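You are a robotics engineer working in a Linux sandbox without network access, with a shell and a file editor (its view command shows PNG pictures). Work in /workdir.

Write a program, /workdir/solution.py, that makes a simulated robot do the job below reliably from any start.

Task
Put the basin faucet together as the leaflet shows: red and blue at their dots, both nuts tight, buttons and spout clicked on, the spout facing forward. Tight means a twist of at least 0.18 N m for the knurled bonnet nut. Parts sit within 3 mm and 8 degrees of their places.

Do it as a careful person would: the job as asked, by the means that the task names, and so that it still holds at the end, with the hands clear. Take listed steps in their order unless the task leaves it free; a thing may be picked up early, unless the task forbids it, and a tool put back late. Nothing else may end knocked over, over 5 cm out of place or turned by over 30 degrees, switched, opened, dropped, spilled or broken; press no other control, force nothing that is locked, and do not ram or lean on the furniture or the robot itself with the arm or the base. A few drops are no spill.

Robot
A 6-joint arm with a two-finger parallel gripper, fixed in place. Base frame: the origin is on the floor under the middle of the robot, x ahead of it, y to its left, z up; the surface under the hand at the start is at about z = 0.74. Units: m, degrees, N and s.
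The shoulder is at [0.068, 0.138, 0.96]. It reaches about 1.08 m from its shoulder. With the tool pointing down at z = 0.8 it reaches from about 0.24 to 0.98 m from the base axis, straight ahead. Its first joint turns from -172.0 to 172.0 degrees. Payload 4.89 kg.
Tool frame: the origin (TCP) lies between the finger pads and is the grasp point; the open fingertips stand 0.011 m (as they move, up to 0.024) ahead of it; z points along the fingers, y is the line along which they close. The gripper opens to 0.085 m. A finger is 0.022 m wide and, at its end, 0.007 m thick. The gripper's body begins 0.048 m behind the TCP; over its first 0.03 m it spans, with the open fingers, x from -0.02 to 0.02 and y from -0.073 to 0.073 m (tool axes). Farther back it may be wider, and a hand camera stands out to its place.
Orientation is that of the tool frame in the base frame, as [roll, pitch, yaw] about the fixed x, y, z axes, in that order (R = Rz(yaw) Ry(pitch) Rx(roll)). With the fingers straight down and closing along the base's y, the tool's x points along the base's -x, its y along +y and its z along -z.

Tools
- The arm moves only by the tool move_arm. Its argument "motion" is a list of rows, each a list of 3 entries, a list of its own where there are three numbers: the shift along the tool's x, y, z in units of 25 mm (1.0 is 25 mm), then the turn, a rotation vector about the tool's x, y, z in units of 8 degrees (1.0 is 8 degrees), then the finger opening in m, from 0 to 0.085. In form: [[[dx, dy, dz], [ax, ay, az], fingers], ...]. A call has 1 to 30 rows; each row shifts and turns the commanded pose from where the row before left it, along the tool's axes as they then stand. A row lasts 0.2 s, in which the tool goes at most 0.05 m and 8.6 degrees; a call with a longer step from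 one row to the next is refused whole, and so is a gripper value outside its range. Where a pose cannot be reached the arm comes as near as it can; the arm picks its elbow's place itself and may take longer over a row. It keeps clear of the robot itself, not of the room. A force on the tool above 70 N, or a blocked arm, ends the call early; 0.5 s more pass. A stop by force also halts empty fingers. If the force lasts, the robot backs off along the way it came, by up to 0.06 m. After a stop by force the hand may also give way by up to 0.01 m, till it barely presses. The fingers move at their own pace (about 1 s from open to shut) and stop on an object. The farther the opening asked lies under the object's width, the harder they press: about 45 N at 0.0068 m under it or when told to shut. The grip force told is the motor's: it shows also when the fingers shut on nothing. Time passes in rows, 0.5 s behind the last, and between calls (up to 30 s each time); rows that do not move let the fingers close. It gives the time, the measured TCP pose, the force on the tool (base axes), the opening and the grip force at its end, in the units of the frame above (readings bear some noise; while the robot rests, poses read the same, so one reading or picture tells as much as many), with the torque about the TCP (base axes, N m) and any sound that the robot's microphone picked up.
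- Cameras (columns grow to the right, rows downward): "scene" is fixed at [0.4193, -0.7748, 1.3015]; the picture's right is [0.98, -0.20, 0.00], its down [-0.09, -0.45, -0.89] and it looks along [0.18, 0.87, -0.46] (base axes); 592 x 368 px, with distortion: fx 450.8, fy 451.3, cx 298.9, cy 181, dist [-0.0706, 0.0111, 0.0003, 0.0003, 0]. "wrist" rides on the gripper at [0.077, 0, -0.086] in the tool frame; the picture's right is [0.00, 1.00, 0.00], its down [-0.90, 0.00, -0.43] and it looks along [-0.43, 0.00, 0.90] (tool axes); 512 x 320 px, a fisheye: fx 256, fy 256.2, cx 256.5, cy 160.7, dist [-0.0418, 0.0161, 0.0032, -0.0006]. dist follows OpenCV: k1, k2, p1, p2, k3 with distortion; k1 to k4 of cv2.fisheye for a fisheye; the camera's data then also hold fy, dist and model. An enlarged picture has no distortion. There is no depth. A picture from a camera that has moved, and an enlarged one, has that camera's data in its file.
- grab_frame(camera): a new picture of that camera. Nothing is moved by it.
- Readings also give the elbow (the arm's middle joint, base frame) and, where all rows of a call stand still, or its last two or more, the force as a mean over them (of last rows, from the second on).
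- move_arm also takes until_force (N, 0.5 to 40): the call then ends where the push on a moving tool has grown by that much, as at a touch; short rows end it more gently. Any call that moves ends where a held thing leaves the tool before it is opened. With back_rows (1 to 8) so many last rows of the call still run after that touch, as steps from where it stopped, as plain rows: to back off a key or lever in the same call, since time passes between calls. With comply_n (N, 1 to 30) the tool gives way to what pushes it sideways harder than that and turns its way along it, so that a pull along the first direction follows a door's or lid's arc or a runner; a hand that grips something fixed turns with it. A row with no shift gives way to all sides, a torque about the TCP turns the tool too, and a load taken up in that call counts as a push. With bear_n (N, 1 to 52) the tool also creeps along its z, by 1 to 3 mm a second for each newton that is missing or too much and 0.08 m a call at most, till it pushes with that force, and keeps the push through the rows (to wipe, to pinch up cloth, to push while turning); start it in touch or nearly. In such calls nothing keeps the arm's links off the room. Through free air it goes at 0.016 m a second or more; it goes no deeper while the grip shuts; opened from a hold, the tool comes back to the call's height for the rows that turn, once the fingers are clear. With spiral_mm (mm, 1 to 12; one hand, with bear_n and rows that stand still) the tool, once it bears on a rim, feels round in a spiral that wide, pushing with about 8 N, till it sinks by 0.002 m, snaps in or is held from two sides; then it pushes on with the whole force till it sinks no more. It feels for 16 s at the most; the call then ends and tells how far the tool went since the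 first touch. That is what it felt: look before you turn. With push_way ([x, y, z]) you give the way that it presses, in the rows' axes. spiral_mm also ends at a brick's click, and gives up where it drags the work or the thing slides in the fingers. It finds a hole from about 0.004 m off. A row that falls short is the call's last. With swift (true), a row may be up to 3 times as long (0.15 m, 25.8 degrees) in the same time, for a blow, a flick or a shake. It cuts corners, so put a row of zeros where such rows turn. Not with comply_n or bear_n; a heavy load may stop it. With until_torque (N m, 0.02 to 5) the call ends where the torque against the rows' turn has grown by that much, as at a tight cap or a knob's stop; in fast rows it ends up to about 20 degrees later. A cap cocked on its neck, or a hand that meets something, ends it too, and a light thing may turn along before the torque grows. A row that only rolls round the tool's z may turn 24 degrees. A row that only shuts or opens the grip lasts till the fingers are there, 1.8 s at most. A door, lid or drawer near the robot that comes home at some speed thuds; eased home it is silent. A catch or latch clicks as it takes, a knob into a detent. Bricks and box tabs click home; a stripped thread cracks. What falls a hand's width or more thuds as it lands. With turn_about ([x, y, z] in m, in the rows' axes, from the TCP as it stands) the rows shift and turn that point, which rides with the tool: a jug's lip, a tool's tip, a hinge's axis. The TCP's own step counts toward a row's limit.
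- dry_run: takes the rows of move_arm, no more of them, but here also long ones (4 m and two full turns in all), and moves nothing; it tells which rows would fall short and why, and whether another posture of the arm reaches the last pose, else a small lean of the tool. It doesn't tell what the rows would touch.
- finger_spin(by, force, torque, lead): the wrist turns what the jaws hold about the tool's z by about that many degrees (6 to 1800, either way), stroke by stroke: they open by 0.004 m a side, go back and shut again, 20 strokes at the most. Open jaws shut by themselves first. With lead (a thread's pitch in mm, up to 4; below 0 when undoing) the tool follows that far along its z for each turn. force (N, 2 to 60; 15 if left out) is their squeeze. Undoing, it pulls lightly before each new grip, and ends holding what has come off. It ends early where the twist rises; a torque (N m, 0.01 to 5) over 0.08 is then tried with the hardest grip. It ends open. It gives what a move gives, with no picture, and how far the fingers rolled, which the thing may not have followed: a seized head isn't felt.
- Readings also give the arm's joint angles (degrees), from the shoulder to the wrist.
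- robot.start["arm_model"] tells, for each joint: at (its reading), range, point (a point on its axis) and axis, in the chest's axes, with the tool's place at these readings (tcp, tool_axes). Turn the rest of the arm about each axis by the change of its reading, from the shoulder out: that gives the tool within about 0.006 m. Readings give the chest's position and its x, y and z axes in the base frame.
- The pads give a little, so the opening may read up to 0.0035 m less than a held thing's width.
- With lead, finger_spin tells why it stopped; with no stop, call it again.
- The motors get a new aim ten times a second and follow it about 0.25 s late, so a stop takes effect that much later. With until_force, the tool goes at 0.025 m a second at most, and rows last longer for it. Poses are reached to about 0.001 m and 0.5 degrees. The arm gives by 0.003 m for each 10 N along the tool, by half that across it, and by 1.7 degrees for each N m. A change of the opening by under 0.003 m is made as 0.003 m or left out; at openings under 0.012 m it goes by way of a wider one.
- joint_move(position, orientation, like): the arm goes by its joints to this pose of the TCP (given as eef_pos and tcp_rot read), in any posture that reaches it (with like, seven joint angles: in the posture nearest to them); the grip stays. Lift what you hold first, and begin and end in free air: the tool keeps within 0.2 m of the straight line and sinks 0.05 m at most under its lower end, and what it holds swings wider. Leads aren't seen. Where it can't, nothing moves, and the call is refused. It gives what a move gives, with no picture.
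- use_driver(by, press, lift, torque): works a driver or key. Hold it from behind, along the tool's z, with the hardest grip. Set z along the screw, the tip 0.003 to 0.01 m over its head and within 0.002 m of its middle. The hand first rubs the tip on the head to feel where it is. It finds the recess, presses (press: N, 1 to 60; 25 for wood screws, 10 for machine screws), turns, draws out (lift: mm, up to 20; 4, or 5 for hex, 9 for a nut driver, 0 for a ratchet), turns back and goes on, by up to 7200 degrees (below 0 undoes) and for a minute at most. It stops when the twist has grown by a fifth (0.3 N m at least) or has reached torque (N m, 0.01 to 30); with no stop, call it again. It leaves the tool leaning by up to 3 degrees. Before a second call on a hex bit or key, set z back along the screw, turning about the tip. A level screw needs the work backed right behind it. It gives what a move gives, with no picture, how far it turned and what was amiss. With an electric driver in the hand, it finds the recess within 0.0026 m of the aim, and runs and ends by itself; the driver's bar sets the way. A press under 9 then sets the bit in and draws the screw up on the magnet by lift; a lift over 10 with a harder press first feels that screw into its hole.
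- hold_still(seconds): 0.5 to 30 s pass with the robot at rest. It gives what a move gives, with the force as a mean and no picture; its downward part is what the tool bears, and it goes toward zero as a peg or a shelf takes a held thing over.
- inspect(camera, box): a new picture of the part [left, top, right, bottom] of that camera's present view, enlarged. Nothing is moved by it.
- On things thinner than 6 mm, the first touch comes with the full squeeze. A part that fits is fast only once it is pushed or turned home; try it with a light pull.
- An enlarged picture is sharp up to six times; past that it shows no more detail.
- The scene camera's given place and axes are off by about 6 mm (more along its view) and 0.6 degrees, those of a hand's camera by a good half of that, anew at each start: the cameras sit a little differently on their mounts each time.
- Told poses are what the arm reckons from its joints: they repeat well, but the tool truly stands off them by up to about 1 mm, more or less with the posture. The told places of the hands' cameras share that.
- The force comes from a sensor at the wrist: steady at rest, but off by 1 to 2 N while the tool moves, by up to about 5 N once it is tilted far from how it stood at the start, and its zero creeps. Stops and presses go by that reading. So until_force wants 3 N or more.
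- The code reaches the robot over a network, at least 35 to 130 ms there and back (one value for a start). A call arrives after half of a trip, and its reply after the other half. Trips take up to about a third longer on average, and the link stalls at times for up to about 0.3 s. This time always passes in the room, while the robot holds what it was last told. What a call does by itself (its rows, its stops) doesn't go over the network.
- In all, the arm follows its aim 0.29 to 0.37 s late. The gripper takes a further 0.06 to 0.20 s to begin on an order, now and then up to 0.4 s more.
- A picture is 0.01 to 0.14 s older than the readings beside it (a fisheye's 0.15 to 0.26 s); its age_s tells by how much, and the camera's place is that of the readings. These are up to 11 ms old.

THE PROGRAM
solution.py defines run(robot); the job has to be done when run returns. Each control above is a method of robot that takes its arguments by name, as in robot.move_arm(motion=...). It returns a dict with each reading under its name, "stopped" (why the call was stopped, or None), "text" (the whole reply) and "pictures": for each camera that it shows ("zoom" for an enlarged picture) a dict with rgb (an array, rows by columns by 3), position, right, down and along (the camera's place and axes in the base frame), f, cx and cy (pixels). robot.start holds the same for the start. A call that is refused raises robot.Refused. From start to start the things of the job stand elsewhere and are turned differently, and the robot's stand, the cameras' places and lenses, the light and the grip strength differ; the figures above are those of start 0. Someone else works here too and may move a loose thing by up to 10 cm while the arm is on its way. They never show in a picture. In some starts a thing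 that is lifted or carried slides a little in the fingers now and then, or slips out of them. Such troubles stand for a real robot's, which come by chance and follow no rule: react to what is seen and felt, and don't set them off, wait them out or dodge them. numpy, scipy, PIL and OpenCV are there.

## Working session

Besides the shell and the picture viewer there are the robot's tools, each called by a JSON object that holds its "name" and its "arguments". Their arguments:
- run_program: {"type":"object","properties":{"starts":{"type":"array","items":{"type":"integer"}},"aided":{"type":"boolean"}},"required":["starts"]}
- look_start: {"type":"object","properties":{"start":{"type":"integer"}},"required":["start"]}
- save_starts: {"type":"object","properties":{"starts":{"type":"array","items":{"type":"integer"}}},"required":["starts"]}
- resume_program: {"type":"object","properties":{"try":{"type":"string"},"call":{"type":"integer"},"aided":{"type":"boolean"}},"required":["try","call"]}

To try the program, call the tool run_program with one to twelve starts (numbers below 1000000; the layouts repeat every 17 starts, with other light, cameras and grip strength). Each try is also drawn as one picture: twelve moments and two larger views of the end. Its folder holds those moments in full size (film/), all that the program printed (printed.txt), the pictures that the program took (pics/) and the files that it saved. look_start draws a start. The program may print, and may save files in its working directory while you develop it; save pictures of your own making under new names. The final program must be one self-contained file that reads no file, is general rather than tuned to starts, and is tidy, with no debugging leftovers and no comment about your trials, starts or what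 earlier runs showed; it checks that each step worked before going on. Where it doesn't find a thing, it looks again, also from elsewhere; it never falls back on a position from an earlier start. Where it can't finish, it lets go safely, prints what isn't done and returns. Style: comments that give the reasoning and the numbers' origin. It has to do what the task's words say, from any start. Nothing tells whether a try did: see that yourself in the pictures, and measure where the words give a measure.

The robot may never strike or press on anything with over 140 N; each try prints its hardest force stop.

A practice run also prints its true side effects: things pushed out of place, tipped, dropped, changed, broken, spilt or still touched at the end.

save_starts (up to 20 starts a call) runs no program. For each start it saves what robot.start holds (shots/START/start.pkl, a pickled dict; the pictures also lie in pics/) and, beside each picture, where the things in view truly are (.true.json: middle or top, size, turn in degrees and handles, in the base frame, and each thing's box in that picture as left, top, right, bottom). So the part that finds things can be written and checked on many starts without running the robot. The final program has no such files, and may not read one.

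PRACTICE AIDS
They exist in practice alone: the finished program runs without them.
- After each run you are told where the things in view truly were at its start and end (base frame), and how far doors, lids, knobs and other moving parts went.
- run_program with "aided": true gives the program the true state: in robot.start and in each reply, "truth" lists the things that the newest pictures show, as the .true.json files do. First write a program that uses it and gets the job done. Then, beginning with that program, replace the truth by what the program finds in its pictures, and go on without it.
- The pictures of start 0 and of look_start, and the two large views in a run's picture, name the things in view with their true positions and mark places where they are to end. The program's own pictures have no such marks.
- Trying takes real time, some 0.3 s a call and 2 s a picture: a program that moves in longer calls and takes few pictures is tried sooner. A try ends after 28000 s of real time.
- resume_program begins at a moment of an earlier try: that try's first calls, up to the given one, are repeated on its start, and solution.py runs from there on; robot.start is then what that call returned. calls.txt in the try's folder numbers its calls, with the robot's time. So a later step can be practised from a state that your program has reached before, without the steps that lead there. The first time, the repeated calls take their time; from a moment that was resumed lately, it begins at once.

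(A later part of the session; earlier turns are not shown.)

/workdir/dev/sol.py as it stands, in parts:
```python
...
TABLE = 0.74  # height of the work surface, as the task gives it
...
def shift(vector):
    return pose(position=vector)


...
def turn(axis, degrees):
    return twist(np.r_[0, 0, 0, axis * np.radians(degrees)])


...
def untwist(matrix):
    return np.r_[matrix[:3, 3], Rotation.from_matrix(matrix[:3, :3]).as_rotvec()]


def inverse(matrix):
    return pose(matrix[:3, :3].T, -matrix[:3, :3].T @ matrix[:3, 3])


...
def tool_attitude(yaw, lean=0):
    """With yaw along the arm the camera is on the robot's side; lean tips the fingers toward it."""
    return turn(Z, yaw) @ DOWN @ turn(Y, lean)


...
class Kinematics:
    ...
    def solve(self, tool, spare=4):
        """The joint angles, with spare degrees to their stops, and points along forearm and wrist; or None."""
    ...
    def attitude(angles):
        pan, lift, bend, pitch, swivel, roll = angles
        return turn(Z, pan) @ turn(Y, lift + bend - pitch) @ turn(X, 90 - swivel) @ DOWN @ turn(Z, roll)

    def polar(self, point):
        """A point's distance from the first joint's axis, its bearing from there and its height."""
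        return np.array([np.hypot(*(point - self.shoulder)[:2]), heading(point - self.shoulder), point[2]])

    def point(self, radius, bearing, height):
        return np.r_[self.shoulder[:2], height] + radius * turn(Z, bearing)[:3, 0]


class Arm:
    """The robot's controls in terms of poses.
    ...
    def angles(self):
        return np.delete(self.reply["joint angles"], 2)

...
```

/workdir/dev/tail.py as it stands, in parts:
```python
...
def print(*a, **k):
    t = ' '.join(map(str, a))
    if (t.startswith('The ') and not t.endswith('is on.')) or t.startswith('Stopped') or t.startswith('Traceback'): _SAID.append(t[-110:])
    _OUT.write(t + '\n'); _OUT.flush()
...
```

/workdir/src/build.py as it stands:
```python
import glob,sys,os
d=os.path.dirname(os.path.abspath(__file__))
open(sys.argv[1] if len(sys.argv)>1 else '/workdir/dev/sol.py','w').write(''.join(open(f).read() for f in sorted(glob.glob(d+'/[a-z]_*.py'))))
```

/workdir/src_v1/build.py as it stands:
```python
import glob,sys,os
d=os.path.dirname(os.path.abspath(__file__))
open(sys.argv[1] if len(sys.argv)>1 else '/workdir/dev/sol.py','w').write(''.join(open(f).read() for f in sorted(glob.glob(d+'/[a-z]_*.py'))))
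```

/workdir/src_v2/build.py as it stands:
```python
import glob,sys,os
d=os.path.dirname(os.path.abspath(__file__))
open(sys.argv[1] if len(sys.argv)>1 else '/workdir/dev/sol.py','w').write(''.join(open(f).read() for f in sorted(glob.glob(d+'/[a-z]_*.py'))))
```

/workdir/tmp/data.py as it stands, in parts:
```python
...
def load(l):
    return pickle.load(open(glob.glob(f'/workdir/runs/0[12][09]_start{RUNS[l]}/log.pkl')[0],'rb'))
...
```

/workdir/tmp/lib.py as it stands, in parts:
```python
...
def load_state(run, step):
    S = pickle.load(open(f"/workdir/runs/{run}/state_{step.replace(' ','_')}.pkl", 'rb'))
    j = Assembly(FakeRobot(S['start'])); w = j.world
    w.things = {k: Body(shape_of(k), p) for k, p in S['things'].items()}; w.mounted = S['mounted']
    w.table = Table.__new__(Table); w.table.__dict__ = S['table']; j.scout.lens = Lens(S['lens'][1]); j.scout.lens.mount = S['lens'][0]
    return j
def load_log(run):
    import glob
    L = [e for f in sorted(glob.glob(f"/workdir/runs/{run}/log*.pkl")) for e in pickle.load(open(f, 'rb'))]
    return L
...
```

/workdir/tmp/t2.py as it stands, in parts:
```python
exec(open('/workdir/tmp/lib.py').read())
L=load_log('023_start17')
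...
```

```bash
cd /workdir && cat > tmp/t1.py <<'E'
exec(open('/workdir/tmp/lib.py').read())
import collections,re
D=pickle.load(open('runs/031_start25/dry.pkl','rb')); j=load_state('026_start25','hot nut'); k=j.arm.kinematics
print(collections.Counter(re.sub(r'[\d.]+','',d[3])[:90] for d in D if d[3]))
D=[d for d in D if d[2][:,2].min()>TABLE+0.055]
bad=np.array([d[3] is not None for d in D]); A=np.array([d[1] for d in D])
def feats(d):
    tool,a,ch,_=d; pan=np.radians(a[0]); across=np.array([-np.sin(pan),np.cos(pan),0])
    up=np.linspace(k.shoulder,ch[0],12)+0.138*across
    hand=np.vstack([ch[6:],np.linspace(ch[-1],tool[:3,3],8)])
    col=np.linspace(k.shoulder+0.05*Z,k.shoulder-0.4*Z,10)
    f=lambda P,Q:np.linalg.norm(P[:,None]-Q,axis=2).min()
    return f(up,hand),f(col,hand),f(ch[:5],np.linspace(ch[-1],tool[:3,3],8)[2:]),a[2],a[3],a[4],a[1]
F=np.array([feats(d) for d in D])
for lo in range(115,165,5): s=(A[:,2]>=lo)&(A[:,2]<lo+5); print(lo,s.sum(),bad[s].sum())
for c in range(3):
    print('feat',c)
    for lo in np.arange(0.05,0.34,0.02): s=(F[:,c]>=lo)&(F[:,c]<lo+0.02); print(f"{lo:.2f}:{bad[s].sum()}/{s.sum()}",end=' ')
    print()
ok=(F[:,0]>0.15)&(F[:,1]>0.2)
print(F[ok&bad][np.argsort(F[ok&bad][:,3])][:40])
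print(feats((L:=load_log('026_start25')[40]['tool'],*k.solve(L),0)))
E
python3 tmp/t1.py
```

```text
Counter({"row  (row : the arm would meet the robot's body; short by  m and  degrees; no clear postur": 84, 'row  (row : joint  at its end ( is at the shoulder); short by  m and  degrees; another pos': 63, "row  (row : the arm would meet the robot's body; short by  m and  degrees; another posture": 49, 'row  (row : joint  at its end ( is at the shoulder); short by  m and  degrees; no clear po': 2})
115 117 25
120 124 26
125 131 23
130 124 26
135 136 32
140 110 27
145 76 19
150 63 15
155 19 5
160 0 0
feat 0
0.05:1/1 0.07:0/0 0.09:0/3 0.11:1/3 0.13:6/10 0.15:4/25 0.17:13/56 0.19:12/70 0.21:21/77 0.23:22/108 0.25:26/110 0.27:25/96 0.29:25/114 0.31:17/94 0.33:21/101 
feat 1
0.05:0/0 0.07:0/0 0.09:0/0 0.11:0/0 0.13:3/6 0.15:10/29 0.17:14/58 0.19:15/63 0.21:17/61 0.23:20/88 0.25:18/97 0.27:24/90 0.29:20/81 0.31:11/68 0.33:15/69 
feat 2
0.05:0/0 0.07:0/0 0.09:0/0 0.11:0/0 0.13:0/1 0.15:1/12 0.17:8/27 0.19:22/82 0.21:63/240 0.23:86/427 0.25:18/111 0.27:0/0 0.29:0/0 0.31:0/0 0.33:0/0 
[[  0.35   0.41   0.24 115.34 104.44  85.43  -7.41]
 [  0.35   0.4    0.23 115.57 101.2   96.98 -10.49]
 [  0.3    0.33   0.23 115.64  79.99  81.44 -23.53]
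 [  0.25   0.21   0.2  115.74  60.34 113.57 -19.45]
 [  0.35   0.41   0.25 116.25 114.74  81.45   4.56]
 [  0.27   0.24   0.21 116.44  70.32 108.14 -24.27]
 [  0.35   0.39   0.24 116.88  99.99  81.7  -12.61]
 [  0.35   0.34   0.23 116.9   92.69  98.94 -24.46]
 [  0.35   0.43   0.24 116.96 144.13  92.32  30.25]
 [  0.35   0.36   0.23 117.78  98.16  97.25 -20.99]
 [  0.31   0.37   0.25 118.03  80.92  63.12 -23.  ]
 [  0.35   0.4    0.23 118.04 123.26 101.92   3.14]
 [  0.35   0.39   0.22 118.09 111.82 111.32  -2.31]
 [  0.35   0.39   0.24 118.25 128.76  95.03  -0.78]
 [  0.32   0.34   0.24 118.63  90.35  85.66 -27.04]
 [  0.34   0.41   0.25 119.13 121.77  66.93  23.24]
 [  0.29   0.29   0.22 119.33  82.66 104.2   -7.44]
 [  0.34   0.38   0.22 119.39 121.14 118.97 -10.35]
 [  0.34   0.38   0.24 119.47 119.04  96.92  -3.51]
 [  0.34   0.38   0.24 119.49 115.13  94.02  -7.35]
 [  0.34   0.38   0.26 119.7  127.25  60.44  -2.84]
 [  0.32   0.34   0.24 119.8   91.28  82.53 -31.16]
 [  0.34   0.39   0.25 119.92  92.85  66.74   4.75]
 [  0.34   0.4    0.22 119.98 149.29 110.39  17.29]
 [  0.34   0.41   0.24 120.18 147.68  88.63  26.66]
 [  0.34   0.38   0.21 121.09 108.13 128.73  16.8 ]
 [  0.34   0.37   0.26 121.32  91.33  52.03  -5.75]
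 [  0.29   0.28   0.23 121.34  86.81  99.18 -30.87]
 [  0.23   0.28   0.23 121.46  74.49  79.99 -23.76]
 [  0.33   0.34   0.23 121.52  99.08  98.98 -29.05]
 [  0.33   0.36   0.24 121.77 108.01  94.37 -24.29]
 [  0.33   0.37   0.26 121.79 129.91  54.06  -0.94]
 [  0.33   0.37   0.24 122.02 109.06  85.34  -8.5 ]
 [  0.29   0.26   0.21 122.03  81.29 115.55 -21.35]
 [  0.33   0.36   0.22 122.12 103.36 118.99  -2.65]
 [  0.24   0.3    0.24 122.3   71.11  68.1  -23.  ]
 [  0.33   0.33   0.23 122.32  97.6   97.56 -21.76]
 [  0.33   0.36   0.25 123.33 117.56  80.59  -2.49]
 [  0.31   0.32   0.23 123.35  96.54  93.41 -26.22]
 [  0.33   0.35   0.21 123.41 109.63 128.67 -19.05]]
(np.float64(0.2308169746578817), np.float64(0.2280383549523651), np.float64(0.2272137098028605), np.float64(143.95704041745964), np.float64(144.130334785314), np.float64(105.33154620951129), np.float64(-12.024329846933032))
```

```bash
cd /workdir && cat dev/sol.py > solution.py && cat >> solution.py <<'E'
def run(robot):
    import pickle
    arm=Arm(robot); k=arm.kinematics; R=np.random.default_rng(1); out=[]
    while len(out)<900:
        b=R.uniform(-50,110); r=R.uniform(0.15,0.55); z=R.uniform(0.75,1.1)
        tool=shift(k.point(r,b,z))@turn(Z,R.uniform(0,360))@turn(X,R.uniform(0,62))@tool_attitude(R.uniform(0,360))
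        s=k.solve(tool)
        if s is None or s[0][2]<115 or s[1][:,2].min()<TABLE+0.055: continue
        a0=arm.angles(); p0=k.polar(arm.tool[:3,3])
        P=[arm.tool]+[shift(k.point(0.6,p0[1]+t*(b-p0[1]),1.0))@k.attitude(a0+t*(s[0]-a0)) for t in np.linspace(0,1,7)]+[tool]
        M=[untwist(inverse(a)@c) for a,c in zip(P,P[1:])]
        t=robot.dry_run(motion=[[(m[:3]/0.025).tolist(),(np.degrees(m[3:])/8).tolist(),0.085] for m in M])
        out.append((tool,s[0],s[1],t.get('would fall short')))
    pickle.dump(out,open('dry.pkl','wb'))
    print(sum(o[3] is not None for o in out))
E
```

```text
(no output)
```

{"name": "run_program", "arguments": {"starts": [25], "aided": true}}

```text
start 25: the program ran to its end; ended at 37 s after 900 calls; force stops 0; side effects: none; picture: runs/032_start25/film.png
truly, at the start (base frame, m): red valve cartridge middle [0.511, 0.659, 0.77], turned -120.0 degrees; chrome valve cover middle [0.147, 0.669, 0.76], turned -174.0 degrees; cross handle middle [0.185, 0.832, 0.748], turned 28.0 degrees; blue valve cartridge middle [0.15, 0.604, 0.77], turned -75.0 degrees; chrome valve cover middle [0.609, 0.436, 0.76], turned 71.0 degrees; cross handle middle [0.729, 0.672, 0.748], turned -9.0 degrees; black spout seal middle [0.557, 0.736, 0.744], turned -165.0 degrees; drain lift rod middle [0.248, 0.743, 0.793], turned 1.0 degrees; knurled bonnet nut middle [0.127, 0.393, 0.748], turned -39.0 degrees; red index button middle [0.223, 0.506, 0.746], turned -76.0 degrees; knurled bonnet nut middle [0.68, 0.579, 0.748], turned -96.0 degrees; blue index button middle [0.635, 0.684, 0.746], turned -12.0 degrees; faucet spout middle [0.36, 0.695, 0.76], turned -78.0 degrees
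truly, at the end (base frame, m): red valve cartridge middle [0.511, 0.659, 0.77], turned -120.0 degrees; chrome valve cover middle [0.147, 0.669, 0.76], turned -174.0 degrees; cross handle middle [0.185, 0.832, 0.748], turned 28.0 degrees; blue valve cartridge middle [0.15, 0.604, 0.77], turned -75.0 degrees; chrome valve cover middle [0.609, 0.436, 0.76], turned 71.0 degrees; cross handle middle [0.729, 0.672, 0.748], turned -9.0 degrees; black spout seal middle [0.557, 0.736, 0.744], turned -165.0 degrees; drain lift rod middle [0.248, 0.743, 0.793], turned 1.0 degrees; knurled bonnet nut middle [0.127, 0.393, 0.748], turned -39.0 degrees; red index button middle [0.223, 0.506, 0.746], turned -76.0 degrees; knurled bonnet nut middle [0.68, 0.579, 0.748], turned -96.0 degrees; blue index button middle [0.635, 0.684, 0.746], turned -12.0 degrees; faucet spout middle [0.36, 0.695, 0.76], turned -78.0 degrees
97
```

```bash
cd /workdir && sed -i 's/031_start25/032_start25/; s/\[:40\]/[:25]/' tmp/t1.py && python3 tmp/t1.py
```

```text
Counter({"row  (row : the arm would meet the robot's body; short by  m and  degrees; no clear postur": 83, 'row ,  (row : joint  at its end ( is at the shoulder); short by  m and  degrees; another p': 8, "row  (row : the arm would meet the robot's body; short by  m and  degrees; another posture": 3, 'row  (row : joint  at its end ( is at the shoulder); short by  m and  degrees; another pos': 1, 'row ,  (row : joint  at its end ( is at the shoulder); short by  m and  degrees; no clear ': 1, "row ,  (row : the arm would meet the robot's body; short by  m and  degrees; another postu": 1})
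115 117 10
120 124 13
125 131 12
130 124 14
135 136 14
140 110 13
145 76 10
150 63 9
155 19 2
160 0 0
feat 0
0.05:1/1 0.07:0/0 0.09:0/3 0.11:1/3 0.13:4/10 0.15:2/25 0.17:8/56 0.19:6/70 0.21:10/77 0.23:13/108 0.25:14/110 0.27:12/96 0.29:12/114 0.31:9/94 0.33:5/101 
feat 1
0.05:0/0 0.07:0/0 0.09:0/0 0.11:0/0 0.13:2/6 0.15:8/29 0.17:5/58 0.19:12/63 0.21:10/61 0.23:13/88 0.25:9/97 0.27:11/90 0.29:9/81 0.31:6/68 0.33:6/69 
feat 2
0.05:0/0 0.07:0/0 0.09:0/0 0.11:0/0 0.13:0/1 0.15:0/12 0.17:1/27 0.19:14/82 0.21:33/240 0.23:41/427 0.25:8/111 0.27:0/0 0.29:0/0 0.31:0/0 0.33:0/0 
[[  0.3    0.33   0.23 115.64  79.99  81.44 -23.53]
 [  0.25   0.21   0.2  115.74  60.34 113.57 -19.45]
 [  0.27   0.24   0.21 116.44  70.32 108.14 -24.27]
 [  0.35   0.34   0.23 116.9   92.69  98.94 -24.46]
 [  0.35   0.36   0.23 117.78  98.16  97.25 -20.99]
 [  0.31   0.37   0.25 118.03  80.92  63.12 -23.  ]
 [  0.32   0.34   0.24 118.63  90.35  85.66 -27.04]
 [  0.34   0.38   0.22 119.39 121.14 118.97 -10.35]
 [  0.32   0.34   0.24 119.8   91.28  82.53 -31.16]
 [  0.29   0.28   0.23 121.34  86.81  99.18 -30.87]
 [  0.23   0.28   0.23 121.46  74.49  79.99 -23.76]
 [  0.33   0.34   0.23 121.52  99.08  98.98 -29.05]
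 [  0.33   0.36   0.24 121.77 108.01  94.37 -24.29]
 [  0.29   0.26   0.21 122.03  81.29 115.55 -21.35]
 [  0.24   0.3    0.24 122.3   71.11  68.1  -23.  ]
 [  0.33   0.33   0.23 122.32  97.6   97.56 -21.76]
 [  0.31   0.32   0.23 123.35  96.54  93.41 -26.22]
 [  0.33   0.35   0.21 123.41 109.63 128.67 -19.05]
 [  0.3    0.25   0.2  123.57  75.63 129.01 -14.29]
 [  0.32   0.35   0.22 124.23 151.45 108.43 -10.52]
 [  0.32   0.34   0.25 125.25 125.32  75.11 -22.71]
 [  0.25   0.21   0.21 125.5   76.23 116.14 -27.95]
 [  0.26   0.29   0.23 127.2   91.49  90.6  -28.2 ]
 [  0.24   0.21   0.21 127.24  78.8  114.93 -24.28]
 [  0.31   0.33   0.21 127.67 136.05 124.14 -13.98]]
(np.float64(0.2308169746578817), np.float64(0.2280383549523651), np.float64(0.2272137098028605), np.float64(143.95704041745964), np.float64(144.130334785314), np.float64(105.33154620951129), np.float64(-12.024329846933032))
```

```bash
cd /workdir && cat > tmp/t1.py <<'E'
import pickle,numpy as np
np.set_printoptions(precision=2,suppress=True,linewidth=200)
D=pickle.load(open('runs/032_start25/dry.pkl','rb'))
bad=np.array([d[3] is not None and 'body' in d[3] for d in D]); A=np.array([d[1] for d in D])
for lo in range(-35,40,5):
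    print(f"{lo:4d}",end=' ')
    for p in range(-100,140,20):
        s=(A[:,1]>=lo)&(A[:,1]<lo+5)&(A[:,0]>=p)&(A[:,0]<p+20); print(f"{bad[s].sum():2d}/{s.sum():<2d}",end=' ')
    print()
for d,b in zip(D,bad):
    if b and d[1][1]>-7: print(d[1],d[0][:3,3],d[3][45:75])
for d in D:
    if d[3] and 'joint' in d[3]: print(d[1],d[3][:90])
E
python3 tmp/t1.py
```

```text
 -35  0/1   0/3   0/2   0/4   0/7   0/8   4/5   4/4   3/3   3/3   0/0   1/1  
 -30  0/1   0/4   0/5   1/9   0/10  0/7   1/5   6/6   2/3   3/3   0/0   0/0  
 -25  0/2   0/5   0/7   1/9   0/6   0/7   3/10 13/13  5/5   6/6   1/1   0/0  
 -20  0/0   0/5   0/11  0/10  0/6   0/14  0/7   5/7   3/7   7/7   0/0   0/0  
 -15  0/2   0/6   0/6   0/14  0/9   0/16  0/7   0/17  0/2   8/9   2/2   0/0  
 -10  0/1   0/6   0/8   0/15  0/10  0/7   0/10  0/7   0/9   0/3   0/0   0/0  
  -5  0/0   0/4   0/7   0/11  0/13  0/9   0/8   0/14  0/7   0/9   0/1   0/0  
   0  0/0   0/4   0/5   0/13  0/7   0/15  0/9   0/8   0/12  0/4   0/2   0/0  
   5  0/0   0/5   0/8   0/7   0/8   0/13  0/13  1/15  0/7   0/4   0/1   0/0  
  10  0/0   0/1   0/10  0/10  0/10  0/11  0/15  0/3   0/7   0/2   0/1   0/0  
  15  0/2   0/2   0/5   1/7   0/8   0/4   0/12  0/3   0/7   0/1   0/4   0/0  
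  20  0/0   0/3   0/4   0/2   0/5   0/9   0/6   0/4   0/5   0/3   0/0   0/0  
  25  0/1   0/3   0/3   0/6   0/4   0/4   0/3   1/4   0/4   0/2   0/0   0/0  
  30  0/0   0/1   0/3   0/3   0/6   0/1   0/2   0/3   0/1   0/0   0/1   0/0  
  35  0/0   0/0   0/1   0/2   0/0   0/3   0/3   0/2   0/0   0/1   0/0   0/0  
[ 58.19   6.96 154.37 131.42 110.16  20.79] [0.1  0.15 0.76] body; short by 0.021 m and 0.0
[-37.47  16.3  159.53 205.76  87.47 150.83] [ 0.43 -0.1   0.82] body; short by 0.003 m and 0.0
[-51.01  55.85 144.2  231.19  37.9  -82.03] [ 0.55 -0.09  0.75] body; short by 0.019 m and 0.0
[ 43.5   28.6  149.14 157.45 146.74 -99.18] [0.3  0.13 0.78] 's body; short by 0.005 m and 
[ 30.07 -29.56 146.64 104.94  68.27 166.93] row 7, 8 (row 7: joint 6 at its end (1 is at the shoulder); short by 0.068 m and 15.0 degr
[ 27.38   4.54 150.01 120.41  74.96 169.92] row 7, 8 (row 7: joint 6 at its end (1 is at the shoulder); short by 0.07 m and 17.0 degre
[  3.31 -13.14 152.38 133.1   86.83 160.68] row 7, 8 (row 7: joint 6 at its end (1 is at the shoulder); short by 0.004 m and 2.0 degre
[-66.12 -27.96 133.4   72.8  103.28 162.94] row 7, 8 (row 7: joint 6 at its end (1 is at the shoulder); short by 0.007 m and 4.0 degre
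[ 18.05   6.73 148.09 153.81  92.89 168.54] row 7, 8 (row 7: joint 6 at its end (1 is at the shoulder); short by 0.004 m and 2.0 degre
[-31.93 -23.98 135.33  63.06  53.22 139.7 ] row 7 (row 7: joint 6 at its end (1 is at the shoulder); short by 0.006 m and 4.0 degrees;
[ 62.06 -27.04 118.63  90.35  85.66 164.22] row 7, 8 (row 7: joint 6 at its end (1 is at the shoulder); short by 0.005 m and 1.0 degre
[ -6.92  23.49 146.9  160.14  29.28 167.92] row 7, 8 (row 7: joint 6 at its end (1 is at the shoulder); short by 0.02 m and 14.0 degre
[-70.88  20.59 137.79 139.82  56.32 166.62] row 7, 8 (row 7: joint 6 at its end (1 is at the shoulder); short by 0.009 m and 6.0 degre
[-53.09 -16.75 155.8  126.85  74.29 157.56] row 7, 8 (row 7: joint 6 at its end (1 is at the shoulder); short by 0.01 m and 11.0 degre
```

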